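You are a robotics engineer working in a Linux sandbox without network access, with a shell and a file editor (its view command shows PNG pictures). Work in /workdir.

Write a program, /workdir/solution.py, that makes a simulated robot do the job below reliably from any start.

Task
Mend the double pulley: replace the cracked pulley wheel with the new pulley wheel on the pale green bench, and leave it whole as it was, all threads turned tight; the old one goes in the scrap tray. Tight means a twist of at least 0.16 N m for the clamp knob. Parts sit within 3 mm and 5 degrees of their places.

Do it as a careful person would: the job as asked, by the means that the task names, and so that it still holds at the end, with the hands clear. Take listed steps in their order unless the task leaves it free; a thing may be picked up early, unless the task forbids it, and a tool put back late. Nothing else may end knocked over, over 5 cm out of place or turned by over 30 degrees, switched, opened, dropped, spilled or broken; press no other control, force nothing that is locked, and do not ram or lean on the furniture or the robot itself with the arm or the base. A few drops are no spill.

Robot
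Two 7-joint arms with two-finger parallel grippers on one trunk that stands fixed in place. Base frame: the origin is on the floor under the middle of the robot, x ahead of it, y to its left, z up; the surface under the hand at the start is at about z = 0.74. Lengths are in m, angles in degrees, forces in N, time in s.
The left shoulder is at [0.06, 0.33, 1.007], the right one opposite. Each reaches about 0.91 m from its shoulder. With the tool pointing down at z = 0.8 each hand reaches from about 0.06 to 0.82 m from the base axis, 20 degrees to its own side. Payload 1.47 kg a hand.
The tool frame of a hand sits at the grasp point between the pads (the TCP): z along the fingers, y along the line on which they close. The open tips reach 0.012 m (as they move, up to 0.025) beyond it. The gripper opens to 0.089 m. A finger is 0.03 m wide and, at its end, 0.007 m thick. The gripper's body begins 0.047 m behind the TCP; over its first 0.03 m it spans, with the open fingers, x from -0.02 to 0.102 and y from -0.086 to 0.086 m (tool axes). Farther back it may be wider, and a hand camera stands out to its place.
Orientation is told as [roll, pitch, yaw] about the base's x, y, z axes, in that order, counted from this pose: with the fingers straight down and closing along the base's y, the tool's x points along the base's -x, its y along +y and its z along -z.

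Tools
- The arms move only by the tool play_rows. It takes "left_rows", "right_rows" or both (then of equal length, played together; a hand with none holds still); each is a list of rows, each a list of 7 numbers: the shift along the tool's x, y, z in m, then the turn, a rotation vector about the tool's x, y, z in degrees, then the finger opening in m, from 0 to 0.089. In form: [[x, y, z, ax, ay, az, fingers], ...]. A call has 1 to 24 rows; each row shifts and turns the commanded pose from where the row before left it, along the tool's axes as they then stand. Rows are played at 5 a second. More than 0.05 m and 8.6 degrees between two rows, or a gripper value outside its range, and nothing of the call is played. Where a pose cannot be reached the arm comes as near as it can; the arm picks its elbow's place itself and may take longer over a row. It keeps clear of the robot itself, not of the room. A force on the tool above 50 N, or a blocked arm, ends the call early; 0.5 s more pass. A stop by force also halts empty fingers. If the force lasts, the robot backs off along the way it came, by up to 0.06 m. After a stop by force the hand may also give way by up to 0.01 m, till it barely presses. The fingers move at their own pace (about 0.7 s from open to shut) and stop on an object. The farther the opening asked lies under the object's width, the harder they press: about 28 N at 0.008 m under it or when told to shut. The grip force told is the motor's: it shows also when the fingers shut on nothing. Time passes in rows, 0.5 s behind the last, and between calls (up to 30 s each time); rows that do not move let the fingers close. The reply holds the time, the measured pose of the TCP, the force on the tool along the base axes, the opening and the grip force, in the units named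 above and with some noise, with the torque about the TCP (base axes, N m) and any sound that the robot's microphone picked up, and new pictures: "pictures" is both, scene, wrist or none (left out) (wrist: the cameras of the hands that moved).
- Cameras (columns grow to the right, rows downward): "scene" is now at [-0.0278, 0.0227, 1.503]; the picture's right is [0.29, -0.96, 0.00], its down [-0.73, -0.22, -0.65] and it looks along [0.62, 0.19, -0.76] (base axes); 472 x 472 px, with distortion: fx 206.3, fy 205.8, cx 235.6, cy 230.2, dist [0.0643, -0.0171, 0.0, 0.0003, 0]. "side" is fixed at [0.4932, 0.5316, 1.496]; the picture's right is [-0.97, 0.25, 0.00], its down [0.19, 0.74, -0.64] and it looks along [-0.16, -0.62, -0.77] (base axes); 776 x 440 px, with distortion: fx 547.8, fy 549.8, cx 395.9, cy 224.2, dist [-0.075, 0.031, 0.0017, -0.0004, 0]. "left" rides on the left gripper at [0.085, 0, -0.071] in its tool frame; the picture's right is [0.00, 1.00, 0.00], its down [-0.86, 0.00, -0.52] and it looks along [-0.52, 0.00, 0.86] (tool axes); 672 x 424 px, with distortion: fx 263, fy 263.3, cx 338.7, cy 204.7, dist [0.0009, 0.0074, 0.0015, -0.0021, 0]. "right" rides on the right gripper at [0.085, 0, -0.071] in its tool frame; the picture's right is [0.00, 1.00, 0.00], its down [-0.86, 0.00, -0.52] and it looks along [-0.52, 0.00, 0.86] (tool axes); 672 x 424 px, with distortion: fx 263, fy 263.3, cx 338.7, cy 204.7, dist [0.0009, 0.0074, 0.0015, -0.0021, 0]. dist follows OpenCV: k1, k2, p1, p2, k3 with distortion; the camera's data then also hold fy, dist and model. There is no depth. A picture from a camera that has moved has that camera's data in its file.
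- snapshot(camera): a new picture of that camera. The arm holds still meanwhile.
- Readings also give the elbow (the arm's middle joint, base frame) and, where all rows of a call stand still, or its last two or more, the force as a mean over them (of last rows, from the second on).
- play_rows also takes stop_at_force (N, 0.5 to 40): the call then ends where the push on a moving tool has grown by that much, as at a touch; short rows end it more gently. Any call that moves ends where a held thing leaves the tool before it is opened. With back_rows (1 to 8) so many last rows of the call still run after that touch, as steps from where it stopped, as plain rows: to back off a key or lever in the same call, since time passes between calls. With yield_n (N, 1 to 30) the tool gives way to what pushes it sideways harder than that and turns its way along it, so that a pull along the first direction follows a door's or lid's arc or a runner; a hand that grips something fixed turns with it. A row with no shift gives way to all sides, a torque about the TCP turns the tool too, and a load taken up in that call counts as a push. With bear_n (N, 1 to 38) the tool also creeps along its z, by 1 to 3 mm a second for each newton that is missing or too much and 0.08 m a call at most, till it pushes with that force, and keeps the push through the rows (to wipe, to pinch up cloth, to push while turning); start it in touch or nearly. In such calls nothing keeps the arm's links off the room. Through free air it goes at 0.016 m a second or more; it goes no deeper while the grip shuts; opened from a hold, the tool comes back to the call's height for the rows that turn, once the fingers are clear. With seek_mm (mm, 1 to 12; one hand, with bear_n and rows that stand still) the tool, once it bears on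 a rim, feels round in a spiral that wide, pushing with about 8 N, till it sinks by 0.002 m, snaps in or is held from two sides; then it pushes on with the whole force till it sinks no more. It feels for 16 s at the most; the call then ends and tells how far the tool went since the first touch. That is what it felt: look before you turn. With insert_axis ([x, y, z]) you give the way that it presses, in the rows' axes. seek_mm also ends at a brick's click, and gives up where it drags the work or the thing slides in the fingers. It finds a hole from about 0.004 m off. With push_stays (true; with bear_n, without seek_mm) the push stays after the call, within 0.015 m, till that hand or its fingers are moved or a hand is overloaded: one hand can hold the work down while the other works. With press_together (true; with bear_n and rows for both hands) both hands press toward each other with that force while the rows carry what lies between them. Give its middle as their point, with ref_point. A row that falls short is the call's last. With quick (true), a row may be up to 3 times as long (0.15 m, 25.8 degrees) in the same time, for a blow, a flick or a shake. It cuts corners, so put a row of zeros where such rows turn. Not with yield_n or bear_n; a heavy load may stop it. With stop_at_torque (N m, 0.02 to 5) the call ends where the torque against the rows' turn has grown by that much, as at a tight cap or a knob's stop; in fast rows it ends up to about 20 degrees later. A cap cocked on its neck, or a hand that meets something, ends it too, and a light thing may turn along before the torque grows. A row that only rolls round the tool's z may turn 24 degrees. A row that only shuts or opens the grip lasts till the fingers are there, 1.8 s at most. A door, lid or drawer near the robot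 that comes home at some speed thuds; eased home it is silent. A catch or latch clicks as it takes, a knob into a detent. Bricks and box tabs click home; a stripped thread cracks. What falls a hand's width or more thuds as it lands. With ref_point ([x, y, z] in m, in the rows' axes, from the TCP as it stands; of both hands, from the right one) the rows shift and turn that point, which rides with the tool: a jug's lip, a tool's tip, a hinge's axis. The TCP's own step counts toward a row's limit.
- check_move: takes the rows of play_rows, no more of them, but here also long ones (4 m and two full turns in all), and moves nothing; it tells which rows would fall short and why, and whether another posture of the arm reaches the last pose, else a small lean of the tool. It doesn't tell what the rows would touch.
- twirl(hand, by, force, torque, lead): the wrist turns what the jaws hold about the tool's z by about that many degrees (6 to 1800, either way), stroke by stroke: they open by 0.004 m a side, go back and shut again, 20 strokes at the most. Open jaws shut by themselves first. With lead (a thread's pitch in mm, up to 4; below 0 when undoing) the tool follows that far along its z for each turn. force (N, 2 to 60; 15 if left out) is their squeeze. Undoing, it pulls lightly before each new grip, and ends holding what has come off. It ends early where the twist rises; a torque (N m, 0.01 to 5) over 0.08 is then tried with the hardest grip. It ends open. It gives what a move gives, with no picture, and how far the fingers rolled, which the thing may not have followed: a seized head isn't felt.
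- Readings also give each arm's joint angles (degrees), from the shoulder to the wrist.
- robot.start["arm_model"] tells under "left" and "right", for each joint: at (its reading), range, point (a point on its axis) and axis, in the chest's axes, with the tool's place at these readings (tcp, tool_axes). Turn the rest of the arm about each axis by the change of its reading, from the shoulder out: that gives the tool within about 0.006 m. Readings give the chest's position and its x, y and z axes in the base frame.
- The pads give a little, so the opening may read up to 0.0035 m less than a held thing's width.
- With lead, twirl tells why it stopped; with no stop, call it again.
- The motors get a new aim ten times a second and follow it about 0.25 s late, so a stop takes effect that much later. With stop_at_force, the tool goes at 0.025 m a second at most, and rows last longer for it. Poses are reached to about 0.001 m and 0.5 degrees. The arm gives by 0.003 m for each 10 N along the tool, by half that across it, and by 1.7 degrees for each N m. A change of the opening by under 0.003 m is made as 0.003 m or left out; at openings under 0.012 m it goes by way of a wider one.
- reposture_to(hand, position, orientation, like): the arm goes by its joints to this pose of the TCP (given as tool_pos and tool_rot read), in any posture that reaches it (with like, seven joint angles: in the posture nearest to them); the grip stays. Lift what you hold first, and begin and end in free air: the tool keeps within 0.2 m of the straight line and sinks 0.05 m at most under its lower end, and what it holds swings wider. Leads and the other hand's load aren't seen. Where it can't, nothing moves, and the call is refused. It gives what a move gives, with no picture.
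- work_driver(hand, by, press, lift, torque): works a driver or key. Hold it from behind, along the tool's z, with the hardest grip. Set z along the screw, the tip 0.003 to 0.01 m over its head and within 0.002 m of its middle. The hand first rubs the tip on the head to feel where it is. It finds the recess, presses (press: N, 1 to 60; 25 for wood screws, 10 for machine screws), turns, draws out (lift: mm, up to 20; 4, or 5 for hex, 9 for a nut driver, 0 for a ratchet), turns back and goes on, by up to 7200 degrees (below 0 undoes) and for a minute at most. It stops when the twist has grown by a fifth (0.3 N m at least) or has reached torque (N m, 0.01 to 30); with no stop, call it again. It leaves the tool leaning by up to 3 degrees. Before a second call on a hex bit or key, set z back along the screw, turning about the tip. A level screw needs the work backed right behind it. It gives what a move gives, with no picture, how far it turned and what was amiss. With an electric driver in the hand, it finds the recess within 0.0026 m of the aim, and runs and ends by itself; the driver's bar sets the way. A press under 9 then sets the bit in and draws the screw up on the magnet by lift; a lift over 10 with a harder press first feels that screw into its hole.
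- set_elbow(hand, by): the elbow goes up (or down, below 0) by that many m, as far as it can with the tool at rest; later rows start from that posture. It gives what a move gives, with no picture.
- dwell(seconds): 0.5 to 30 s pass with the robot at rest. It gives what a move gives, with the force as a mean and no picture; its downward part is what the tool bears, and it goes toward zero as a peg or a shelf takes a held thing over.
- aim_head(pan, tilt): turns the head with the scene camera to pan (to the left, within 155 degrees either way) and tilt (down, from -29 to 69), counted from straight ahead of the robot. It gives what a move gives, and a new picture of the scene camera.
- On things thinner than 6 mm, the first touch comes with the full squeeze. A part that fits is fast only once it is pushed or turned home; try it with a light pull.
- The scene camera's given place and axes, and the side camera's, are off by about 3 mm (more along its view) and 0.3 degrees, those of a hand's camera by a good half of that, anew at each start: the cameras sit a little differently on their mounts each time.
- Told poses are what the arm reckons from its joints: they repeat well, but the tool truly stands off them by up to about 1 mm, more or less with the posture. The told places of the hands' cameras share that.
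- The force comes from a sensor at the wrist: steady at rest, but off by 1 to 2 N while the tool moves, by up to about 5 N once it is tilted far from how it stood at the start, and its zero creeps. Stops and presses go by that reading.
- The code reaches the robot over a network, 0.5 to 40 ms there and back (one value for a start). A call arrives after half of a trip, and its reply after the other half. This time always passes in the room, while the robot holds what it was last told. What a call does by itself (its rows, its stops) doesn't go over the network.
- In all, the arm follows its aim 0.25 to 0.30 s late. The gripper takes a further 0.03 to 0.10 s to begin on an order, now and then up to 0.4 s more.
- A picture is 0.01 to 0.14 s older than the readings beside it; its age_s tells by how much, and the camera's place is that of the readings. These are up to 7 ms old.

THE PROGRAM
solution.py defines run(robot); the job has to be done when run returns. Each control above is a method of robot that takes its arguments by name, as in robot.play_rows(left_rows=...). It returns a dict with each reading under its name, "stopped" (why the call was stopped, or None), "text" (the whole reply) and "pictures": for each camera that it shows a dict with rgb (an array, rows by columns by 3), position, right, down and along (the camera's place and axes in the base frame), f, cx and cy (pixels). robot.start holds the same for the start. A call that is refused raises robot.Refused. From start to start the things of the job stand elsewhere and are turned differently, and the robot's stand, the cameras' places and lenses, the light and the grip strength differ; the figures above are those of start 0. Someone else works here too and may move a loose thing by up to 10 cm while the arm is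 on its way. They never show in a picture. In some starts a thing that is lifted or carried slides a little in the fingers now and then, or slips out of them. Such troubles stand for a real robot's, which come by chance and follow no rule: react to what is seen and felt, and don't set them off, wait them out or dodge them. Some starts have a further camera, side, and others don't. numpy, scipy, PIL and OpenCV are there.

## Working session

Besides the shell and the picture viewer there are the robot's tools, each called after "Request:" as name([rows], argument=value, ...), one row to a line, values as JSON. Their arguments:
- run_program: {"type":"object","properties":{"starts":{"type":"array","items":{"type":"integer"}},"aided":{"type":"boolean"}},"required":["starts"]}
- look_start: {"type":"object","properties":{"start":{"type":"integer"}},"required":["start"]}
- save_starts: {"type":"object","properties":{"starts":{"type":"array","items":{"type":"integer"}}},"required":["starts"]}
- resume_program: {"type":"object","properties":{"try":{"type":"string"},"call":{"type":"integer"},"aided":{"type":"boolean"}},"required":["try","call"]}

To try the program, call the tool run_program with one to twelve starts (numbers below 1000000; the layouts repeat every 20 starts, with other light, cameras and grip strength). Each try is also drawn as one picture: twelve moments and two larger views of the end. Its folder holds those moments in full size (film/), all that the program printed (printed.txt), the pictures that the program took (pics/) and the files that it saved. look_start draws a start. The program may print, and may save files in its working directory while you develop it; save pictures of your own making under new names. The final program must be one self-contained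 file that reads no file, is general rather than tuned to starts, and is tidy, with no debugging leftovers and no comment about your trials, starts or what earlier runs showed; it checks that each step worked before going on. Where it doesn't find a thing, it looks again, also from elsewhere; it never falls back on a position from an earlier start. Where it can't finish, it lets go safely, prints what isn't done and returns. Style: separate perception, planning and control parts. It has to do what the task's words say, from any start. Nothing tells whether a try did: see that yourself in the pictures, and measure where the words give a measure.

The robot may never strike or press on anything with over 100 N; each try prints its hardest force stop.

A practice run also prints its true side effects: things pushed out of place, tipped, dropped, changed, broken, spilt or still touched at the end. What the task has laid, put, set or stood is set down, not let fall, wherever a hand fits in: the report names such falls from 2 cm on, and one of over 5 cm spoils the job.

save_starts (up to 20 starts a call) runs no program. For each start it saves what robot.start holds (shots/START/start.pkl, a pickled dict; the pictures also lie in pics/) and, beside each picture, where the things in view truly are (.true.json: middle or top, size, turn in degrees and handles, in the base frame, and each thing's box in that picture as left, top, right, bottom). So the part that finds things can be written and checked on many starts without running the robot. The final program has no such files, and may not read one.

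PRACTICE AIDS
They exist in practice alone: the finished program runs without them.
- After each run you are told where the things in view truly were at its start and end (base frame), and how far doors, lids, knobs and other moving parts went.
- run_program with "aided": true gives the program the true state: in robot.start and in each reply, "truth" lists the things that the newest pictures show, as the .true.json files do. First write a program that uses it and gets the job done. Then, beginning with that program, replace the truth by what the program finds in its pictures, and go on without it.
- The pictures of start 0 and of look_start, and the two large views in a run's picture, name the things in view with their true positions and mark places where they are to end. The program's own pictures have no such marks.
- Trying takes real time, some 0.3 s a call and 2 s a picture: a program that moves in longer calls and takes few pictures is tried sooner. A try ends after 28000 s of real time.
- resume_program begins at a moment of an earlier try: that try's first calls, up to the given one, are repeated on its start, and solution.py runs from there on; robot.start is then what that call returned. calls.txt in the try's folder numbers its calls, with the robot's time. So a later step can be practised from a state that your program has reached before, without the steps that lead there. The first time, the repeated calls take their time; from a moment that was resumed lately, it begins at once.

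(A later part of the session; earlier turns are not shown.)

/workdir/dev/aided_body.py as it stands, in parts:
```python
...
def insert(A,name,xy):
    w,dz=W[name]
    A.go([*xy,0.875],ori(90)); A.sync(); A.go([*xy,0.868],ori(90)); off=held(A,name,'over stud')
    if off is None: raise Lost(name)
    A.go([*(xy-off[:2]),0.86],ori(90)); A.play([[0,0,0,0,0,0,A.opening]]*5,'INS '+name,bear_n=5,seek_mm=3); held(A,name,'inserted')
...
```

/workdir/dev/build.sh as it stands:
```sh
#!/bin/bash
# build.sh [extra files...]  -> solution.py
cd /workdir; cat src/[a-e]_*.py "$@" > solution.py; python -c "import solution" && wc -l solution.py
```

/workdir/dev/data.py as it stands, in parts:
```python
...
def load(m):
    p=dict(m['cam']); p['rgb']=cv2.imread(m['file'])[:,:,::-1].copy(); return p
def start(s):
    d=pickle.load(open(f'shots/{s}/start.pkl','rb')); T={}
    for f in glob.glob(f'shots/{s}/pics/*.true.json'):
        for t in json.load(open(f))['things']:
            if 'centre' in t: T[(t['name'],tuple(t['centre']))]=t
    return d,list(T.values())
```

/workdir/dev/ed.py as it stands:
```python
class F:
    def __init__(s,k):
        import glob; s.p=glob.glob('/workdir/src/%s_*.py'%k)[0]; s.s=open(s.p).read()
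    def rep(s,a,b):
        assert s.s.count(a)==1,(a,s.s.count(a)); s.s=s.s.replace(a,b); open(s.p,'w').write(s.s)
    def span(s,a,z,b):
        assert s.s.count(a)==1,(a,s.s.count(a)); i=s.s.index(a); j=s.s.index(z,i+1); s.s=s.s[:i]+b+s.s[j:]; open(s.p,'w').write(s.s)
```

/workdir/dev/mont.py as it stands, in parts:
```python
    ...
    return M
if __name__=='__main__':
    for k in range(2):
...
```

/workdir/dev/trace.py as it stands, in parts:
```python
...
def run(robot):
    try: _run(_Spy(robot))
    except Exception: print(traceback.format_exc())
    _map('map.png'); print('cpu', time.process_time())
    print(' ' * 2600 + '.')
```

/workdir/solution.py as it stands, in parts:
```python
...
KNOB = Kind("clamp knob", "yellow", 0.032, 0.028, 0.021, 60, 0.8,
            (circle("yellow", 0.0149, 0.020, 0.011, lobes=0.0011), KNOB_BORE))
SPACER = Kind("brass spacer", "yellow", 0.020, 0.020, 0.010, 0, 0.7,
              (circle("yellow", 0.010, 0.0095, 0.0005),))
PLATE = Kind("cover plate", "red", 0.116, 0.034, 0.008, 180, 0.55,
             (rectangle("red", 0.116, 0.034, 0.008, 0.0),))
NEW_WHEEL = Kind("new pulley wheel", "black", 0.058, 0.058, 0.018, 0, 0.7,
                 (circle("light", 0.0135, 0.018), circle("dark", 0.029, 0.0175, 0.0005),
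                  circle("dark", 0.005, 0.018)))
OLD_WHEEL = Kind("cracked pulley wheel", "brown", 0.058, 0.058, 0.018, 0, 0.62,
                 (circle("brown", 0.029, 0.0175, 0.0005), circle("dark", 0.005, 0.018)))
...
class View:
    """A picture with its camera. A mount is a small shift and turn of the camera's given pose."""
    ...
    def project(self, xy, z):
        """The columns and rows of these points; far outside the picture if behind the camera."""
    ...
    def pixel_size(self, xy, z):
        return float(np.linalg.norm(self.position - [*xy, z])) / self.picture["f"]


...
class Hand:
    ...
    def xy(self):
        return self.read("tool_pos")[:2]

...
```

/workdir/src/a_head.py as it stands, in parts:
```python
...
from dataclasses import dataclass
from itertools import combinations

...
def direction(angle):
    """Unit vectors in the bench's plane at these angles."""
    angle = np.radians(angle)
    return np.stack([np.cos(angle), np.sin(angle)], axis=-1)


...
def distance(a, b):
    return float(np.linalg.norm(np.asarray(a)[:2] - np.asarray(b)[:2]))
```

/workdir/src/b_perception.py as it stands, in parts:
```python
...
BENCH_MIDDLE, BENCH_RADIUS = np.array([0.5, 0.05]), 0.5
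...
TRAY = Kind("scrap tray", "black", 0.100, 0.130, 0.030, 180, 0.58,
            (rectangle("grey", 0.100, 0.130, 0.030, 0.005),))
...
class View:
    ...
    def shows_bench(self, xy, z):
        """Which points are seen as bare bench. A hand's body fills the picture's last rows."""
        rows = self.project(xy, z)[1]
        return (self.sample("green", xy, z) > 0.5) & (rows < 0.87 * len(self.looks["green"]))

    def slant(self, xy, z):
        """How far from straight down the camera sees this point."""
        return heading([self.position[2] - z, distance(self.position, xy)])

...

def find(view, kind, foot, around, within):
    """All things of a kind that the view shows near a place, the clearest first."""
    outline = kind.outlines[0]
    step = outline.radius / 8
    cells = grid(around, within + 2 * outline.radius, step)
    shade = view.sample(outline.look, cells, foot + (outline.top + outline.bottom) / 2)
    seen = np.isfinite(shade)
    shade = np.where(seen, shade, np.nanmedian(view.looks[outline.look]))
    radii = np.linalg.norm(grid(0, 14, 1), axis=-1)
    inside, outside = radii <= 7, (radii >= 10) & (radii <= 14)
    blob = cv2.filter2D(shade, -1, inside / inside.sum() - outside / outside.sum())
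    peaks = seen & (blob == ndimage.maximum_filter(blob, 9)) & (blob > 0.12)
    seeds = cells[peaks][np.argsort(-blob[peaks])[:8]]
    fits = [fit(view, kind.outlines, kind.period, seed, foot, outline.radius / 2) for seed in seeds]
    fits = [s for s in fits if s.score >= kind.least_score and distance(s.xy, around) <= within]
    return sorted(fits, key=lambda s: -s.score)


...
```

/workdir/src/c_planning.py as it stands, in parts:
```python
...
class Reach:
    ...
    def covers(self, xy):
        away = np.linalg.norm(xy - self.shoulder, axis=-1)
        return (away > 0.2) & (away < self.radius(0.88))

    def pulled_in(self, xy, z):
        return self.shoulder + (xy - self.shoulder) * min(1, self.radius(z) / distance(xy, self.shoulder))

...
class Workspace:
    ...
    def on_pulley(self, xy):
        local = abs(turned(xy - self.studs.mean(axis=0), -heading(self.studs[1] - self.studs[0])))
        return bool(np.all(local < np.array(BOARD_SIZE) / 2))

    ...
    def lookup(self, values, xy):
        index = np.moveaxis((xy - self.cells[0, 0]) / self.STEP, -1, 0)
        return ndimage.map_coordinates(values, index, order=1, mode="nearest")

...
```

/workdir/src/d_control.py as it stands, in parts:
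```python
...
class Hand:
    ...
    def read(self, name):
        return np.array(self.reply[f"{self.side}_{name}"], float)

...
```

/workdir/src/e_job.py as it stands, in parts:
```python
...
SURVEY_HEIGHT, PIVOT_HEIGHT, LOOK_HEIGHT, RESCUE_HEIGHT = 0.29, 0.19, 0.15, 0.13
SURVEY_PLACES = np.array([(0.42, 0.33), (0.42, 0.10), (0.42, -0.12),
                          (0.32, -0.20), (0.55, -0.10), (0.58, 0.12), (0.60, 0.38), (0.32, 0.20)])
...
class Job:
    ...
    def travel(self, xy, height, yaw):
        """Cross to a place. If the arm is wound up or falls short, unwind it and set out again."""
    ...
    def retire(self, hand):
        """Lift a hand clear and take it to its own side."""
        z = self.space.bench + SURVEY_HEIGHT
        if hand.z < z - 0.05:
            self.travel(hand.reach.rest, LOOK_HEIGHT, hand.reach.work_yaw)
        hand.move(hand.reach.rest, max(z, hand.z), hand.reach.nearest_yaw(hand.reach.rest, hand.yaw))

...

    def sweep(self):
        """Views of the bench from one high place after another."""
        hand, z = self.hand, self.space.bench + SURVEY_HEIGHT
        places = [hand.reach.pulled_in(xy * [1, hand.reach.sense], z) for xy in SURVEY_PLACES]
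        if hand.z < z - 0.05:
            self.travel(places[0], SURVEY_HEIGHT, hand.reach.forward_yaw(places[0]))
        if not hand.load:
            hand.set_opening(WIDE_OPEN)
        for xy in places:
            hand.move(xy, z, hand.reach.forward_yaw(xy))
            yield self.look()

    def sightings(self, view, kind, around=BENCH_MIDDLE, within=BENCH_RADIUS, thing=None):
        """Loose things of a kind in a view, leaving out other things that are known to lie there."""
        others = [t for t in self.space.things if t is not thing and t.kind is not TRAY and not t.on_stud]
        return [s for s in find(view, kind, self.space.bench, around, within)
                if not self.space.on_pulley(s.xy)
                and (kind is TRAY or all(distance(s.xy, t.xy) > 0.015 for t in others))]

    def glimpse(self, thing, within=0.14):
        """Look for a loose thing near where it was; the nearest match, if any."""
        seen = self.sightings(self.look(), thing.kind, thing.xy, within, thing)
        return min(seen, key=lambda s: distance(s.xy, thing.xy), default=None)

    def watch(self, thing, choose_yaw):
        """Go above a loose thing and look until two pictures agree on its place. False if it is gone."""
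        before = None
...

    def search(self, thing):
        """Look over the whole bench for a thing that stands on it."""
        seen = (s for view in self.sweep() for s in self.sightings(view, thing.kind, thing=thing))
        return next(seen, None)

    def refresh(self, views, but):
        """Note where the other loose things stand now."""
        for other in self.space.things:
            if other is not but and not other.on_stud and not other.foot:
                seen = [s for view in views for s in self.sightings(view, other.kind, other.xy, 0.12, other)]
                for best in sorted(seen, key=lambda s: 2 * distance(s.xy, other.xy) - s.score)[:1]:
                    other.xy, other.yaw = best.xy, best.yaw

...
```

Request:
resume_program(try="035_start91", call=251, aided=true)

```text
start 91: the program ran to its end; ended at 401 s after 5 calls; force stops 0; side effects: none; picture: runs/037_start91/film.png
truly, at the start (base frame, m): cover plate middle [0.52, -0.02, 0.802], turned -90.0 degrees; pulley wheel middle [0.52, 0.02, 0.779], turned -90.0 degrees; pulley wheel middle [0.359, -0.071, 0.749], turned -177.0 degrees; clamp knob middle [0.52, 0.02, 0.817], turned -90.0 degrees; clamp knob middle [0.52, -0.06, 0.817], turned -90.0 degrees; cracked pulley wheel middle [0.52, -0.06, 0.779], turned -90.0 degrees; scrap tray top [0.426, -0.248, 0.744], turned -87.0 degrees; scrap tray middle [0.426, -0.248, 0.755], turned -87.0 degrees; ribbed roller middle [0.402, -0.375, 0.768], turned -90.0 degrees; ribbed roller middle [0.48, -0.375, 0.768], turned -90.0 degrees; smooth roller middle [0.558, -0.375, 0.768], turned -90.0 degrees; leaflet middle [0.721, 0.006, 0.873], turned -88.0 degrees; knobbly roller middle [0.402, -0.445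, 0.768], turned -90.0 degrees; knobbly roller middle [0.48, -0.445, 0.768], turned -90.0 degrees; ribbed roller middle [0.558, -0.445, 0.768], turned -90.0 degrees; ribbed roller middle [0.402, -0.515, 0.768], turned -90.0 degrees
truly, at the end (base frame, m): cover plate middle [0.336, 0.05, 0.744], turned -90.0 degrees; pulley wheel middle [0.52, 0.02, 0.779], turned -90.0 degrees; brass spacer middle [0.52, 0.02, 0.793], turned -90.0 degrees; pulley wheel middle [0.52, -0.06, 0.779], turned -177.0 degrees; brass spacer middle [0.421, -0.135, 0.745], turned -90.0 degrees; clamp knob middle [0.52, 0.157, 0.75], turned 90.0 degrees; clamp knob middle [0.415, 0.082, 0.75], turned 90.0 degrees; cracked pulley wheel middle [0.427, -0.247, 0.753], turned -87.0 degrees; scrap tray top [0.426, -0.248, 0.744], turned -87.0 degrees; scrap tray middle [0.426, -0.248, 0.755], turned -87.0 degrees; knobbly roller middle [0.402, -0.445, 0.768], turned -90.0 degrees; ribbed roller middle [0.402, -0.375, 0.768], turned -90.0 degrees; ribbed roller middle [0.402, -0.515, 0.768], turned -90.0 degrees; knobbly roller middle [0.48, -0.445, 0.768], turned -90.0 degrees; ribbed roller middle [0.48, -0.375, 0.768], turned -90.0 degrees; knobbly roller middle [0.48, -0.515, 0.768], turned -90.0 degrees
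                                                                                                                                                                                                                                                                                                                                                                                                                                                                                                                                                                                                                                                                                                                                                                                                                                                                                                                                                                                                                                                                                                                                                                                                                                                                                                                                                                                                                                                                                                                                                                                                                                                                                                                                                                                                                                                                                                                                                                                                                                                                                                                                                                                                                                                                                                                                                                                                                                                                                                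                                                                                                  .
```

```bash
cd /workdir && d=$(ls -d runs/*_start91 | tail -1); ls $d; cut -c1-230 $d/printed.txt
```

```text
calls.txt
film
film.png
map.png
pics
printed.txt
s.pkl
solution.py
v01.pkl
v02.pkl
v03.pkl
[0.4214, -0.1347, 0.8902] [0.0, 0.1, 90.0] 0.0739 ['left']
#> glimpse (.,<brass spacer [ 0.42  -0.135] y0 f0.0000 >) 
1 play t_rows=1 ctures=wrist t 393.9 [0.4214, -0.1347, 0.8902] [0.0, 0.1, 90.0] F [-0.06, -0.04, -0.11] T 0.02 w 0.0739 J [-7, -40, 58, 27]  
TRUTH [('brass spa', [0.421, -0.135, 0.745], -90.0, 0)]
SAVED 1 [([0.421, -0.135, 0.745], 0)]
# > sightings (.,.,brass spacer,[ 0.42  -0.135],0.1400,<brass spacer [ 0.42  -0.135] y0 f0.0000 >) 
# < sightings ([[ 0.4209 -0.135 ] y0 s0.91])
#< glimpse [[ 0.4209 -0.135 ] y0 s0.91]
2 play t_rows=10 t 396.5 [0.4211, -0.1354, 1.0] [0.0, 0.1, 90.0] F [0.0, 0.0, -0.1] T 0.01 w 0.0739 J [-6, -39, 57, 23]  
#> glimpse (.,<brass spacer [ 0.42  -0.135] y0 f0.0000 >) 
3 play t_rows=1 ctures=wrist t 397.2 [0.4211, -0.1353, 0.9996] [0.0, 0.1, 90.0] F [-0.09, -0.02, -0.07] T 0.0 w 0.0739 J [-6, -39, 57, 23]  
TRUTH [('brass spa', [0.421, -0.135, 0.745], -90.0, 0)]
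SAVED 2 [([0.52, 0.02, 0.793], 0), ([0.421, -0.135, 0.745], 0)]
# > sightings (.,.,brass spacer,[ 0.42  -0.135],0.1400,<brass spacer [ 0.42  -0.135] y0 f0.0000 >) 
# < sightings ([[ 0.4209 -0.1354] y0 s0.89])
#< glimpse [[ 0.4209 -0.1354] y0 s0.89]
4 play t_rows=13 t 400.4 [0.4202, -0.0992, 0.9998] [0.0, 0.1, 0.0] F [-0.4, 0.1, -0.6] T 0.0 w 0.0739 J [4, -129, 47, 17]  
#> glimpse (.,<brass spacer [ 0.42  -0.135] y0 f0.0000 >) 
5 play t_rows=1 ctures=wrist t 401.2 [0.4202, -0.1, 1.0002] [0.0, 0.1, 0.1] F [-0.1, 0.05, -0.13] T 0.01 w 0.0739 J [4, -129, 47, 17]  
TRUTH [('brass spa', [0.421, -0.135, 0.745], -90.0, 0)]
SAVED 3 [([0.52, 0.02, 0.793], 0), ([0.421, -0.135, 0.745], 0)]
# > sightings (.,.,brass spacer,[ 0.42  -0.135],0.1400,<brass spacer [ 0.42  -0.135] y0 f0.0000 >) 
# < sightings ([[ 0.4206 -0.1354] y0 s0.90])
#< glimpse [[ 0.4206 -0.1354] y0 s0.90]
cpu 0.749766043
                                                                                                                                                                                                                                      
```

Request:
resume_program(try="035_start91", call=258, aided=true)

```text
start 91: the program ran to its end; ended at 410 s after 5 calls; force stops 0; side effects: none; picture: runs/038_start91/film.png
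truly, at the start (base frame, m): cover plate middle [0.52, -0.02, 0.802], turned -90.0 degrees; pulley wheel middle [0.52, 0.02, 0.779], turned -90.0 degrees; pulley wheel middle [0.359, -0.071, 0.749], turned -177.0 degrees; clamp knob middle [0.52, 0.02, 0.817], turned -90.0 degrees; clamp knob middle [0.52, -0.06, 0.817], turned -90.0 degrees; cracked pulley wheel middle [0.52, -0.06, 0.779], turned -90.0 degrees; scrap tray top [0.426, -0.248, 0.744], turned -87.0 degrees; scrap tray middle [0.426, -0.248, 0.755], turned -87.0 degrees; ribbed roller middle [0.402, -0.375, 0.768], turned -90.0 degrees; ribbed roller middle [0.48, -0.375, 0.768], turned -90.0 degrees; smooth roller middle [0.558, -0.375, 0.768], turned -90.0 degrees; leaflet middle [0.721, 0.006, 0.873], turned -88.0 degrees; knobbly roller middle [0.402, -0.445, 0.768], turned -90.0 degrees; knobbly roller middle [0.48, -0.445, 0.768], turned -90.0 degrees; ribbed roller middle [0.558, -0.445, 0.768], turned -90.0 degrees; ribbed roller middle [0.402, -0.515, 0.768], turned -90.0 degrees
truly, at the end (base frame, m): cover plate middle [0.336, 0.05, 0.744], turned -90.0 degrees; pulley wheel middle [0.52, 0.02, 0.779], turned -90.0 degrees; brass spacer middle [0.52, 0.02, 0.793], turned -90.0 degrees; pulley wheel middle [0.52, -0.06, 0.779], turned -177.0 degrees; brass spacer middle [0.38, -0.061, 0.745], turned -93.0 degrees; clamp knob middle [0.52, 0.157, 0.75], turned 90.0 degrees; clamp knob middle [0.415, 0.082, 0.75], turned 90.0 degrees; cracked pulley wheel middle [0.427, -0.247, 0.753], turned -87.0 degrees; scrap tray top [0.426, -0.248, 0.744], turned -87.0 degrees; scrap tray middle [0.426, -0.248, 0.755], turned -87.0 degrees; knobbly roller middle [0.402, -0.445, 0.768], turned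 -90.0 degrees; ribbed roller middle [0.402, -0.375, 0.768], turned -90.0 degrees; ribbed roller middle [0.402, -0.515, 0.768], turned -90.0 degrees; knobbly roller middle [0.48, -0.445, 0.768], turned -90.0 degrees; ribbed roller middle [0.48, -0.375, 0.768], turned -90.0 degrees; knobbly roller middle [0.48, -0.515, 0.768], turned -90.0 degrees
                                                                                                                                                                                                                                                                                                                                                                                                                                                                                                                                                                                                                                                                                                                                                                                                                                                                                                                                                                                                                                                                                                                                                                                                                                                                                                                                                                                                                                                                                                                                                                                                                                                                                                                                                                                                                                                                                                                                                                                                                                                                                                                                   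                                                                                                                                                                                                                                                                                                                                                                                                                                                               .
```

```bash
cd /workdir && d=$(ls -d runs/*_start91 | tail -1); ls $d $d/pics; cut -c1-230 $d/printed.txt; python - <<E
import pickle,numpy as np
from PIL import Image
ims=[pickle.load(open('$d/v0%d.pkl'%i,'rb'))[0]['rgb'] for i in (1,2,3)]
Image.fromarray(np.vstack([np.hstack(ims[:2]),np.hstack([ims[2],0*ims[2]])])).save('dev/a.png')
E
```

```text
runs/038_start91:
calls.txt
film
film.png
map.png
pics
printed.txt
s.pkl
solution.py
v01.pkl
v02.pkl
v03.pkl

runs/038_start91/pics:
302_left.json
302_left.png
303_left.json
303_left.png
305_left.json
305_left.png
307_left.json
307_left.png
[0.4211, -0.1355, 0.8897] [0.1, -0.2, 90.0] 0.0359 ['left']
#> glimpse (.,<brass spacer [ 0.42  -0.135] y0 f0.0000 >) 
1 play t_rows=1 ctures=wrist t 402.3 [0.4211, -0.1355, 0.8897] [0.1, -0.2, 90.0] F [-0.15, 0.16, -0.17] T 0.02 w 0.0359 J [-7, -40, 58, 27]  
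TRUTH [('brass spa', [0.38, -0.061, 0.745], -93.0, 0)]
SAVED 1 [([0.38, -0.061, 0.745], 0)]
# > sightings (.,.,brass spacer,[ 0.42  -0.135],0.1400,<brass spacer [ 0.42  -0.135] y0 f0.0000 >) 
# < sightings ()
2 play t_rows=10 t 404.9 [0.421, -0.1356, 0.9995] [0.1, -0.2, 90.0] F [-0.2, 0.0, -0.2] T 0.01 w 0.0359 J [-6, -39, 57, 23]  
#> glimpse (.,<brass spacer [ 0.42  -0.135] y0 f0.0000 >) 
3 play t_rows=1 ctures=wrist t 405.6 [0.421, -0.1356, 0.9994] [0.1, -0.2, 90.0] F [-0.11, -0.03, -0.12] T 0.01 w 0.0359 J [-6, -39, 57, 23]  
TRUTH [('brass spa', [0.38, -0.061, 0.745], -93.0, 0)]
SAVED 2 [([0.52, 0.02, 0.793], 0), ([0.38, -0.061, 0.745], 0)]
# > sightings (.,.,brass spacer,[ 0.42  -0.135],0.1400,<brass spacer [ 0.42  -0.135] y0 f0.0000 >) 
# < sightings ([[ 0.3803 -0.0619] y0 s0.90])
#< glimpse [[ 0.3803 -0.0619] y0 s0.90]
4 play t_rows=13 t 409.0 [0.4202, -0.1001, 1.0002] [0.0, -0.2, 0.1] F [-0.2, -0.1, -0.2] T 0.0 w 0.0359 J [3, -129, 48, 17]  
#> glimpse (.,<brass spacer [ 0.42  -0.135] y0 f0.0000 >) 
5 play t_rows=1 ctures=wrist t 409.7 [0.4203, -0.1001, 1.0003] [-0.1, -0.2, 0.2] F [-0.21, -0.07, -0.06] T 0.01 w 0.0359 J [3, -129, 48, 17]  
TRUTH [('brass spa', [0.38, -0.061, 0.745], -93.0, 0)]
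SAVED 3 [([0.52, 0.02, 0.793], 0), ([0.38, -0.061, 0.745], 0)]
# > sightings (.,.,brass spacer,[ 0.42  -0.135],0.1400,<brass spacer [ 0.42  -0.135] y0 f0.0000 >) 
# < sightings ([[ 0.38   -0.0615] y0 s0.90])
#< glimpse [[ 0.38   -0.0615] y0 s0.90]
cpu 0.680653385
                                                                                                                                                                                                                                      
```

View /workdir/dev/a.png

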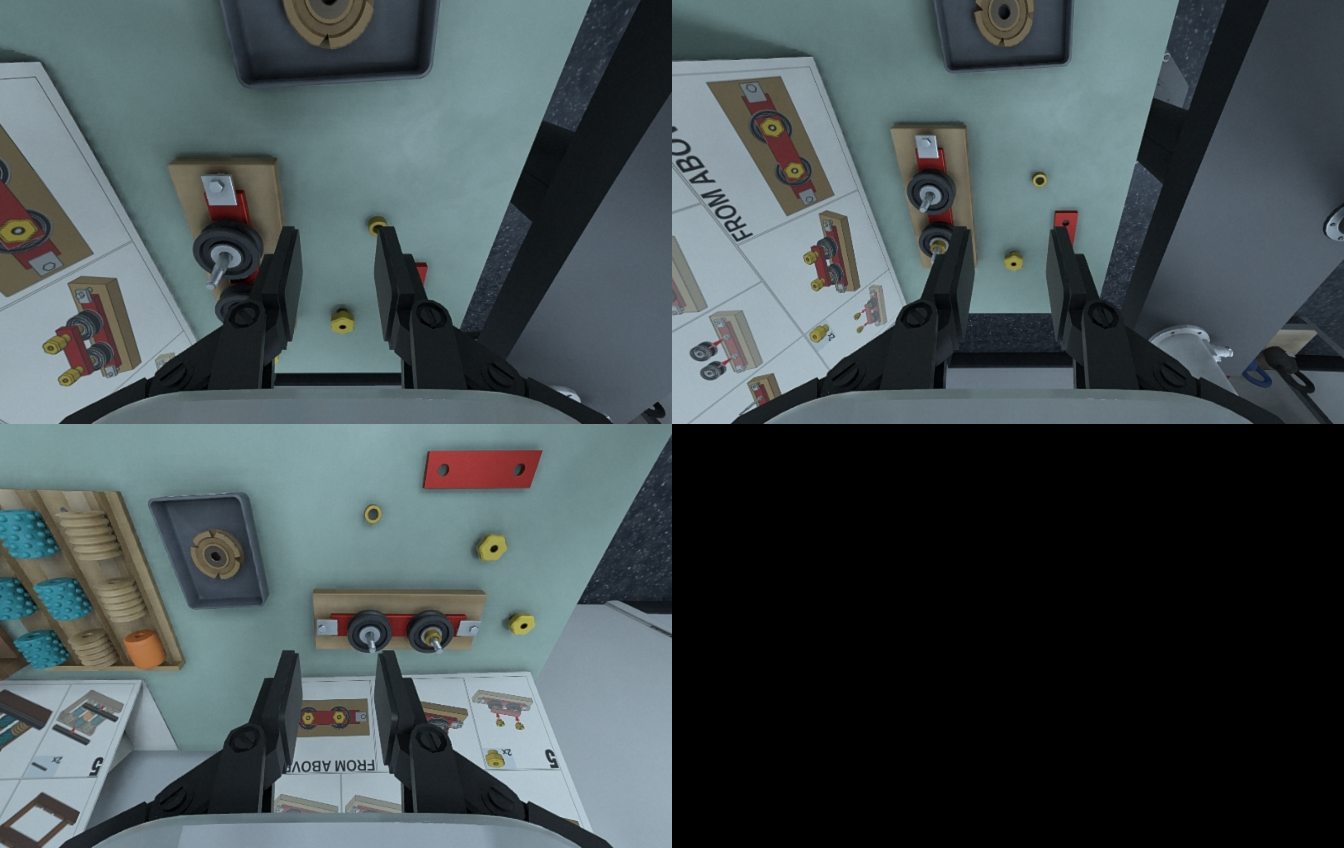

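```bash
cd /workdir && python - <<'E'
import sys; sys.path.insert(0,'dev')
from ed import F
b=F('b')
b.rep('''    def slant(self, xy, z):''','''    def shows_bench_round(self, xy, z, kind):
        """Whether bare bench shows round a thing at this place, as it does not round a printed one."""
        radius = np.hypot(kind.length, kind.width) / 2 + 0.005
        return self.shows_bench(xy + radius * direction(np.arange(0, 360, 10)), z).mean() > 0.2

    def slant(self, xy, z):''')
b.rep('''def find(view, kind, foot, around, within):
    """All things of a kind that the view shows near a place, the clearest first."""''',
'''def find(view, kind, foot, around, within, possible=lambda xy: True):
    """All things of a kind that the view shows at possible places near a point, the clearest first."""''')
b.rep('''    seeds = cells[peaks][np.argsort(-blob[peaks])[:8]]
''','''    seeds = islice(filter(possible, cells[peaks][np.argsort(-blob[peaks])]), 8)
''')
b.rep('''    return sorted(fits, key=lambda s: -s.score)
''','''    return sorted((s for s in fits if possible(s.xy)), key=lambda s: -s.score)
''')
F('a').rep('import combinations','import combinations, islice')
e=F('e')
e.span('''    def sweep(self):''','''        if hand.z < z - 0.05:
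            self.travel(places[0]''','''    def sweep(self, *first):
        """Views of the bench from one high place after another, beginning with any that are given."""
        hand, z = self.hand, self.space.bench + SURVEY_HEIGHT
        places = [hand.reach.pulled_in(xy, z) for xy in (*first, *SURVEY_PLACES * [1, hand.reach.sense])]
''')
e.span('''    def sightings(self''','''    def glimpse(''','''    def sightings(self, view, kind, around=BENCH_MIDDLE, within=BENCH_RADIUS, thing=None):
        """Things of a kind on the bench or in the tray, leaving out others that are known to lie there."""
        space = self.space
        others = [t for t in space.things if t is not thing and t.kind is not TRAY and not t.on_stud]

        def possible(xy):
            in_tray = self.tray and distance(xy, self.tray.xy) < 0.06
            return in_tray or view.shows_bench_round(xy, space.bench, kind)

        return [s for s in find(view, kind, space.bench, around, within, possible)
                if not space.on_pulley(s.xy)
                and (kind is TRAY or all(distance(s.xy, t.xy) > 0.015 for t in others))]

''')
e.span('''    def search(self, thing):''','''    def refresh(''','''    def search(self, thing):
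        """Look over the whole bench for a thing that stands on it, first from above where it was."""
        for view in self.sweep(thing.xy):
            seen = self.sightings(view, thing.kind, thing=thing)
            if seen:
                return min(seen, key=lambda s: distance(s.xy, thing.xy))
        return None

''')
E
awk 'length>110' src/*.py; dev/build.sh; ls shots | tr '\n' ' '; ls dev | tr '\n' ' '; find . -name "*.pkl" | grep -v shots | sed 's/[^/]*$//' | sort | uniq -c | head -50
```

```text
1443 solution.py
0 1 10 11 12 13 14 15 16 17 18 19 2 3 4 5 6 7 8 9 a.png aided_body.py b.png build.sh col.py data.py ed.py final_a.py final_b.py final_c.py lib0.py mont.py mounts.pkl rec.py rect.py rep.py rep0.sh show.py side0.png side1.png slide.py src_v1 state41.pkl summ.py t1.py t2.py t3.py t4.py t5.py t6.py t7.py t8.py t9.py trace.py x1.py x2.py x3.py x4.py x5.py x6.py x7.py x8.py       2 ./dev/
     28 ./runs/018_start40/
     11 ./runs/019_start41/
     13 ./runs/019_start42/
     13 ./runs/019_start43/
     14 ./runs/019_start44/
     12 ./runs/019_start45/
     18 ./runs/020_start41/
     15 ./runs/021_start41/
     14 ./runs/022_start46/
     16 ./runs/022_start47/
      9 ./runs/023_start48/
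     19 ./runs/023_start49/
     11 ./runs/023_start50/
      1 ./runs/023_start51/
      1 ./runs/023_start52/
     13 ./runs/024_start50/
     10 ./runs/024_start54/
      5 ./runs/024_start55/
      2 ./runs/030_start31/
     12 ./runs/030_start53/
      8 ./runs/030_start56/
      2 ./runs/030_start57/
      7 ./runs/030_start58/
     18 ./runs/030_start59/
      8 ./runs/031_start56/
     11 ./runs/031_start58/
      4 ./runs/037_start91/
      4 ./runs/038_start91/
```

```bash
cd /workdir && cat dev/data.py; cat dev/x2.py | head -40; ls runs/030_start59 | head -30; ls -d runs/*/pics 2>/dev/null | head; ls shots/0 shots/0/pics; python -c "
import json;print(json.load(open(__import__('glob').glob('shots/0/pics/*left.true.json')[0])))" | cut -c1-700
```

```text
import glob,json,pickle,cv2,numpy as np
def run_pics(run):
    fs=[f for f in sorted(glob.glob(run+'/pics/*.png'),key=lambda f:int(f.split('/')[-1].split('_')[0])) if '/000_' not in f]
    ms=[json.loads(l[4:]) for l in open(run+'/printed.txt') if l.startswith('PIC ')]
    assert len(fs)==len(ms),(run,len(fs),len(ms))
    for f,m in zip(fs,ms): m['file']=f
    return ms
def load(m):
    p=dict(m['cam']); p['rgb']=cv2.imread(m['file'])[:,:,::-1].copy(); return p
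def start(s):
    d=pickle.load(open(f'shots/{s}/start.pkl','rb')); T={}
    for f in glob.glob(f'shots/{s}/pics/*.true.json'):
        for t in json.load(open(f))['things']:
            if 'centre' in t: T[(t['name'],tuple(t['centre']))]=t
    return d,list(T.values())

import pickle, os
_SHOW = ['cover']
_ff = find_fallen; _cnt = [0]
def find_fallen(views, kind, around, within, ground):
    j = _job[0]; _cnt[0] += 1
    pickle.dump(dict(pics=[v.picture for v in views], mount=j.hand.mount, kind=kind.name, around=around, within=within, G=ground(j.space.cells), truth=j.hand.reply.get('truth')), open(f'case{_cnt[0]:02d}.pkl', 'wb'))
    return _ff(views, kind, around, within, ground)
def _drops(job, thing, n, home, height=.123, lean=0):
    rng = np.random.default_rng(int(job.hand.robot.start['left_tool_pos'][0] * 1e4))
    for k in range(n):
        try:
            job.take(thing, thing)
            d = np.array([-0.002 - 0.05 * rng.uniform() ** 2, rng.uniform(-.004, .004)])
            job.travel(home + d, .123, job.pulley_yaw())
            if lean:
                job.hand.move(home + d, job.hand.z, rng.uniform(50, 130), rng.uniform(45, 60)); job.hand.feel(.74 + height + rng.uniform(0, .02), 4, step=.005)
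            print('DROP', d)
            job.hand.release(free_opening(thing.kind))
            job.hand.rise(.87); job.hand.move(job.hand.xy, job.hand.z, job.hand.yaw)
            job.after_slip(thing)
        except Slipped:
            job.after_slip(thing)
def _save(job, name):
    sp = job.space
    pickle.dump(dict(bare=sp.bare, explained=sp.explained, bench=sp.bench, studs=sp.studs, worn=job.worn_stud, mount=job.hand.mount, opening=job.hand.opening,
                     things=[(t.kind.name, t.xy, t.yaw, t.foot, t.on_stud) for t in sp.things]), open(name, 'wb'))
    print('SAVED', name, 'at call', job.hand.robot.n)
def _load(robot, name):
    d = pickle.load(open(name, 'rb')); robot.start = dict(robot.start, pictures={}); job = _job[0] = Job(robot); sp = job.space
    sp.bare, sp.explained, sp.bench, sp.studs, job.worn_stud, job.hand.mount, job.hand.opening = (d[k] for k in ('bare', 'explained', 'bench', 'studs', 'worn', 'mount', 'opening'))
    K = {k.name: k for k in (KNOB, SPACER, PLATE, NEW_WHEEL, OLD_WHEEL, TRAY)}
    sp.things = T = [Thing(K[t[0]], *t[1:]) for t in d['things']]
    job.new_wheel, job.tray = T[:2]; job.knobs = T[2:4]; job.plate, job.spacer, job.old_wheel = T[4:7]
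    return job
def _run(robot):
    job = Job(robot); job.survey(); job.measure_pulley()
    for knob in job.knobs:
        job.unscrew(knob); job.handle(knob, job.park)
    _save(job, 'state.pkl')
calls.txt
case01.pkl
case02.pkl
case03.pkl
case04.pkl
case05.pkl
case06.pkl
case07.pkl
case08.pkl
case09.pkl
case10.pkl
case11.pkl
case12.pkl
case13.pkl
case14.pkl
case15.pkl
case16.pkl
case17.pkl
case18.pkl
film.png
map.png
printed.txt
solution.py
runs/036_start91/pics
runs/037_start91/pics
runs/038_start91/pics
shots/0:
pics
start.pkl

shots/0/pics:
000_left.json
000_left.png
000_left.true.json
000_right.json
000_right.png
000_right.true.json
000_scene.json
000_scene.png
000_scene.true.json
000_side.json
000_side.png
000_side.true.json
{'time_s': 0.0, 'things': [{'name': 'cover plate', 'centre': [0.47, 0.08, 0.802], 'size': [0.116, 0.034, 0.008], 'yaw': -90.0, 'tilt': 0, 'foot_top_z': [0.798, 0.806], 'box': [255, 177, 331, 198]}, {'name': 'pulley wheel', 'centre': [0.47, 0.12, 0.779], 'size': [0.058, 0.058, 0.018], 'yaw': -90.0, 'tilt': 0, 'foot_top_z': [0.77, 0.788], 'box': [303, 163, 338, 196]}, {'name': 'pulley wheel', 'centre': [0.312, 0.143, 0.749], 'size': [0.058, 0.058, 0.018], 'yaw': -2.0, 'tilt': 0, 'foot_top_z': [0.74, 0.758], 'box': [313, 50, 354, 96]}, {'name': 'clamp knob', 'centre': [0.47, 0.12, 0.817], 'size': [0.032, 0.028, 0.021], 'yaw': -90.0, 'tilt': 0, 'foot_top_z': [0.806, 0.827], 'box': [307, 184, 330
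```

```bash
cd /workdir && cat > dev/t10.py <<'E'
import sys,glob,pickle,json,numpy as np,cv2
sys.path[:0]=['.','dev']
from solution import *
import data
from multiprocessing import Pool
K=(KNOB,SPACER,PLATE,NEW_WHEEL,OLD_WHEEL,TRAY)
jobs=[]
for s in range(20):
    d,T=data.start(s)
    for n,p in d['pictures'].items(): jobs.append((f's{s}{n}',p))
for f in sorted(glob.glob('runs/*/case*.pkl'))[::2]:
    c=pickle.load(open(f,'rb'))
    for i,p in enumerate(c['pics']):
        if len(c['pics'])>4 or i==hash(f)%4: jobs.append((f[5:8]+f[-6:-4]+str(i),p))
for f in glob.glob('runs/03[78]*/v0*.pkl'): jobs.append((f[5:8],pickle.load(open(f,'rb'))[0]))
def go(j):
    n,p=j; v=View(p); out=[]
    for k in K:
        def frac(xy):
            r=np.hypot(k.length,k.width)/2+.005
            return v.shows_bench(xy+r*direction(np.arange(0,360,10)),.74).mean()
        old=find(v,k,.74,BENCH_MIDDLE,BENCH_RADIUS); new=find(v,k,.74,BENCH_MIDDLE,BENCH_RADIUS,lambda xy:v.shows_bench_round(xy,.74,k))
        done=[]
        for s in old+new:
            if any(distance(s.xy,x)<.01 for x in done): continue
            done.append(s.xy)
            o=any(distance(s.xy,t.xy)<.01 for t in old); w=any(distance(s.xy,t.xy)<.01 for t in new)
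            c,r=v.project(s.xy[None],.75); h=int(max(20,1.2*k.length/v.pixel_size(s.xy,.74)))
            crop=cv2.resize(cv2.getRectSubPix(np.ascontiguousarray(p['rgb']),(2*h,2*h),(float(c[0]),float(r[0]))),(80,80))
            out.append((n,k.name,s.xy,s.score,frac(s.xy),o,w,crop))
    return out
if __name__=='__main__':
    print(len(jobs))
    R=sum(Pool().map(go,jobs),[]); pickle.dump(R,open('/tmp/R.pkl','wb'))
    for k in K:
        r=[x for x in R if x[1]==k.name]
        print(k.name,'both',sum(x[5] and x[6] for x in r),'dropped',sum(x[5] and not x[6] for x in r),'added',sum(x[6] and not x[5] for x in r),np.histogram([x[4] for x in r],np.arange(0,1.11,.1))[0])
    def sheet(r):
        t=[]
        for x in r[:96]:
            c=x[7].copy(); cv2.putText(c,f'{x[1][:3]} {x[3]:.2f} {x[4]:.2f}',(0,9),0,.3,(255,0,255)); t.append(c)
        t+=[np.zeros((80,80,3),np.uint8)]*(-len(t)%16 or 16*(not t))
        return np.vstack([np.hstack(t[i:i+16]) for i in range(0,len(t),16)]+[np.full((8,1280,3),255,np.uint8)])
    R.sort(key=lambda x:(x[1],-x[4]))
    cv2.imwrite('dev/a.png',np.vstack([sheet([x for x in R if x[5] and not x[6]]),sheet([x for x in R if x[6] and not x[5]]),sheet([x for x in R if x[6] and x[5] and x[4]<.4])])[:,:,::-1])
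E
OMP_NUM_THREADS=1 timeout 570 python dev/t10.py
```

```text
236
clamp knob both 195 dropped 68 added 0 [ 59   9   0   2   5  10  16 130  11   5  16]
brass spacer both 59 dropped 276 added 0 [275   1   1   2   0   3   6   4  18   2  23]
cover plate both 101 dropped 35 added 0 [24 10  1  6  5 12 16 22 19 17  4]
new pulley wheel both 148 dropped 6 added 1 [ 3  3  1  3  4 17 24 17 21 10 52]
cracked pulley wheel both 12 dropped 32 added 2 [28  4  5  9  0  0  0  0  0  0  0]
scrap tray both 117 dropped 0 added 0 [ 0  0  0  5  9 10 19 18 30 26  0]
```

View /workdir/dev/a.png

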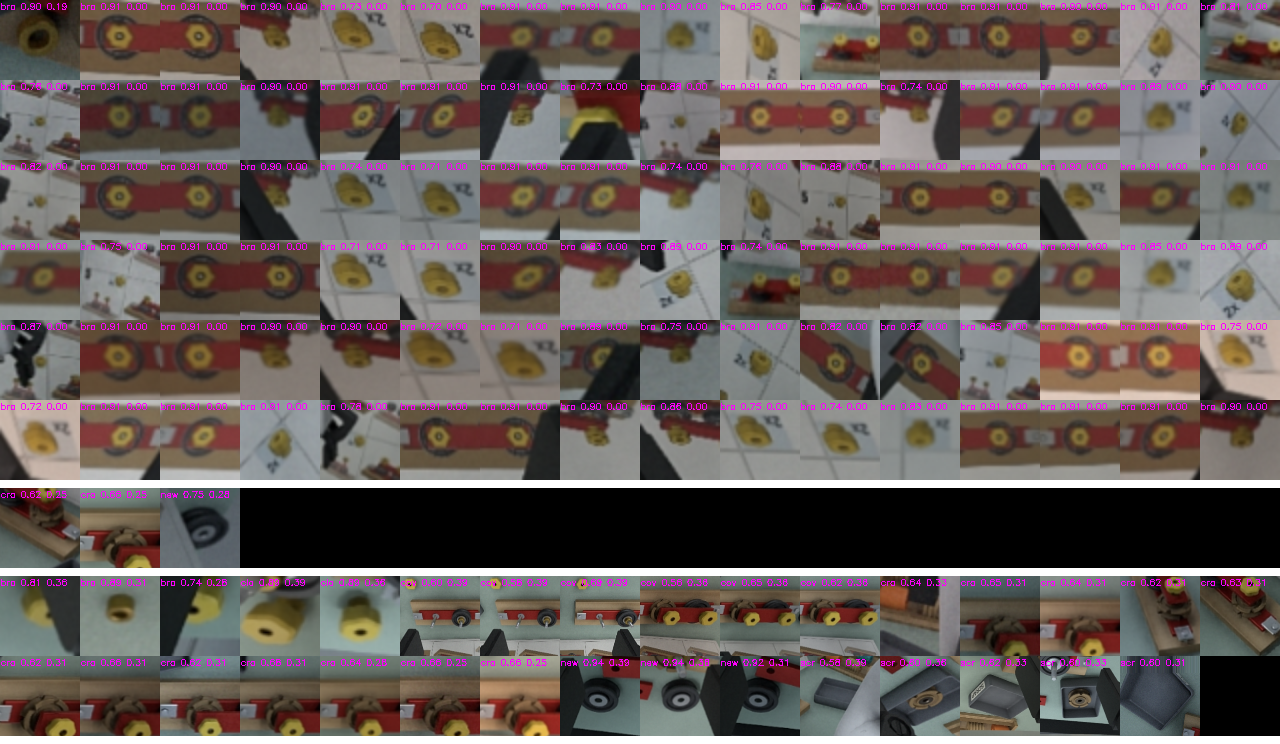

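```bash
cd /workdir && python - <<'E'
import sys; sys.path.insert(0,'dev')
from ed import F
b=F('b')
b.rep('''        radius = np.hypot(kind.length, kind.width) / 2 + 0.005
        return self.shows_bench(xy + radius * direction(np.arange(0, 360, 10)), z).mean() > 0.2
''','''        radii = np.hypot(kind.length, kind.width) / 2 + np.array([0.005, 0.012])[:, None, None]
        return self.shows_bench(xy + radii * direction(np.arange(0, 360, 10)), z).mean() > 0.15
''')
e=F('e')
e.rep('''            return in_tray or view.shows_bench_round(xy, space.bench, kind)
''','''            in_place = thing and distance(xy, thing.xy) < 0.01
            return in_tray or in_place or view.shows_bench_round(xy, space.bench, kind)
''')
s=open('dev/t10.py').read()
s=s.replace("r=np.hypot(k.length,k.width)/2+.005","r=np.hypot(k.length,k.width)/2+np.array([.005,.012])[:,None,None]")
s=s.replace("sheet([x for x in R if x[5] and not x[6]])","sheet([x for x in R if x[5] and not x[6] and (x[4]>0 or x[1][0]=='n')])").replace("x[4]<.4]","x[4]<.5]")
open('dev/t10.py','w').write(s)
E
dev/build.sh; OMP_NUM_THREADS=1 timeout 570 python dev/t10.py
```

```text
1444 solution.py
236
clamp knob both 205 dropped 64 added 0 [47 29  1  1  3  8 21 87 39 18 15]
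brass spacer both 67 dropped 275 added 0 [275   1   1   4   0   3   9   4   7  12  26]
cover plate both 111 dropped 25 added 0 [14 15  2  1 11 13 17 12 26 22  3]
new pulley wheel both 157 dropped 3 added 2 [ 0  7  2  1  3 23 14 18 21 26 47]
cracked pulley wheel both 15 dropped 29 added 2 [26  5  7  8  0  0  0  0  0  0  0]
scrap tray both 115 dropped 0 added 0 [ 0  0  1  4 10 11 11 19 23 36  0]
```

View /workdir/dev/a.png

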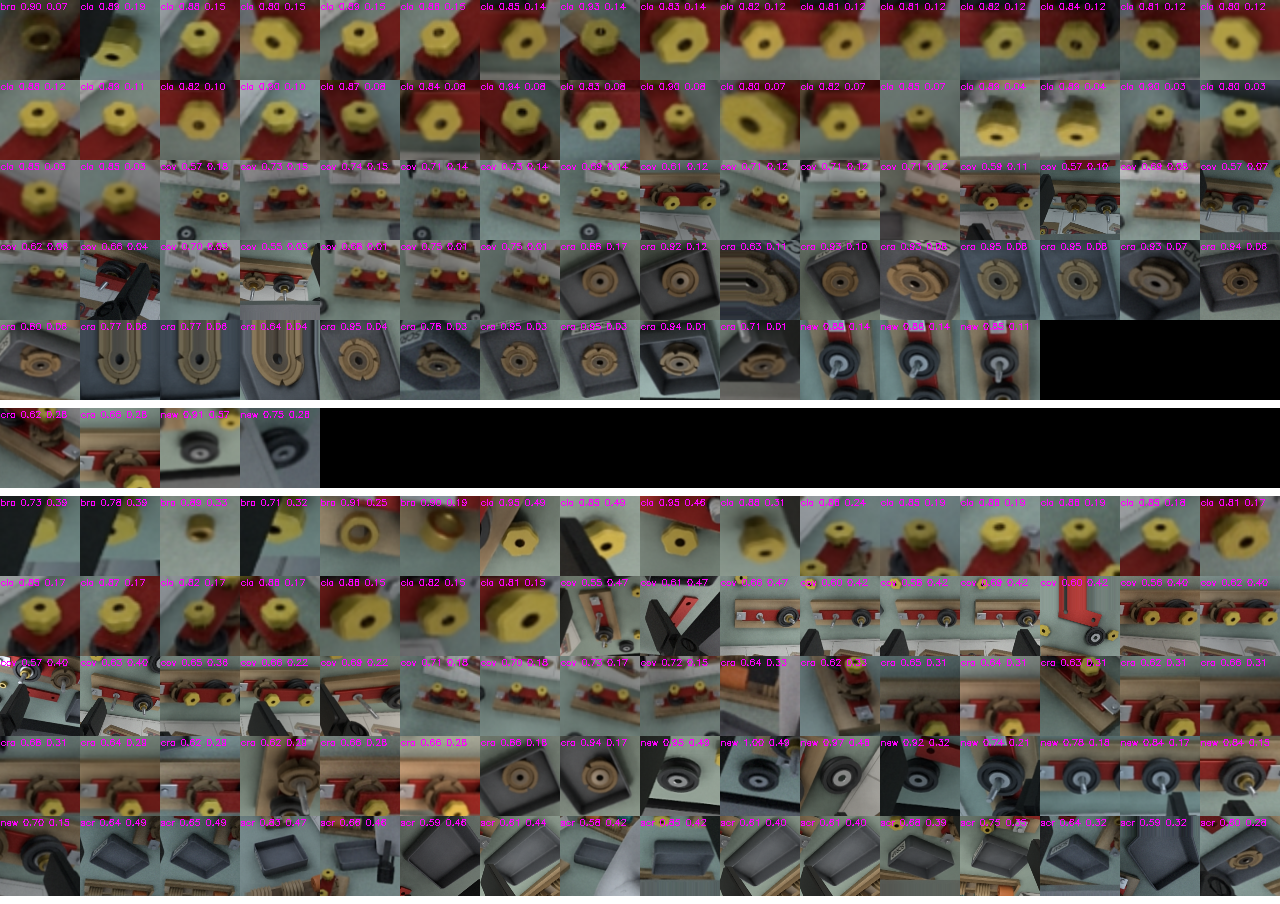

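```bash
cd /workdir && cat > dev/x9.py <<'E'

_watch, _glimpse = Job.watch, Job.glimpse
_done, _blind = set(), [0]
_rng = [None]
def _w(self, thing, choose):
    if _rng[0] is None: _rng[0] = np.random.default_rng(int(self.hand.robot.start['left_tool_pos'][0] * 1e4))
    if id(thing) not in _done:
        _done.add(id(thing))
        for _ in range(200):
            xy = thing.xy + _rng[0].uniform(.05, .1) * direction(_rng[0].uniform(0, 360))
            if self.hand.reach.covers(xy) and self.space.lookup(self.space.bare * 1.0, xy[None])[0] > .5: break
        print('SHIFT', thing.kind.name, thing.xy, '->', xy); thing.xy = xy; _blind[0] = 1
    return _watch(self, thing, choose)
def _g(self, thing, **k):
    if _blind[0]: _blind[0] = 0; return None
    return _glimpse(self, thing, **k)
Job.watch, Job.glimpse = _w, _g
E
dev/build.sh dev/trace.py dev/x9.py; sed -i "s/print(' ' \* 2600 + '.')/print(' ' * 2600 + '.')/" dev/trace.py; cat dev/rep.py
```

```text
1515 solution.py
import sys,glob,re
for run in sorted(sum([glob.glob('runs/%s*'%a) for a in sys.argv[1:]],[]),key=lambda r:(r[:8],int(r.split('start')[1]))):
    L=open(run+'/printed.txt').read().split('\n'); print('==',run)
    last=''
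    for i,l in enumerate(L):
        if re.match(r'\d+ ',l):
            last=l
            if 'STOP' in l and 'as much as was asked' not in l and 'amount asked' not in l: print('  ',re.sub(r' F .*STOP stopped','',l)[:170])
        elif l.strip() not in('','.') and not l.startswith(('#','TRUTH','cpu')): print('  ',l[:200])
    print('   push_home',''.join('+' if 'True' in l else '-' for l in L if '< push_home' in l),'touch',[l.split()[-1] for l in L if '< touch' in l],'search',sum('> search' in l for l in L),'fail',[l.split()[2] for l in L if l.endswith('False') and 'push_home' not in l],'sag',[round(float(l.split()[-1])*1e3,1) for l in L if '< sag' in l],'tight',[l.split()[-1][:4] for l in L if '< tighten' in l])
```

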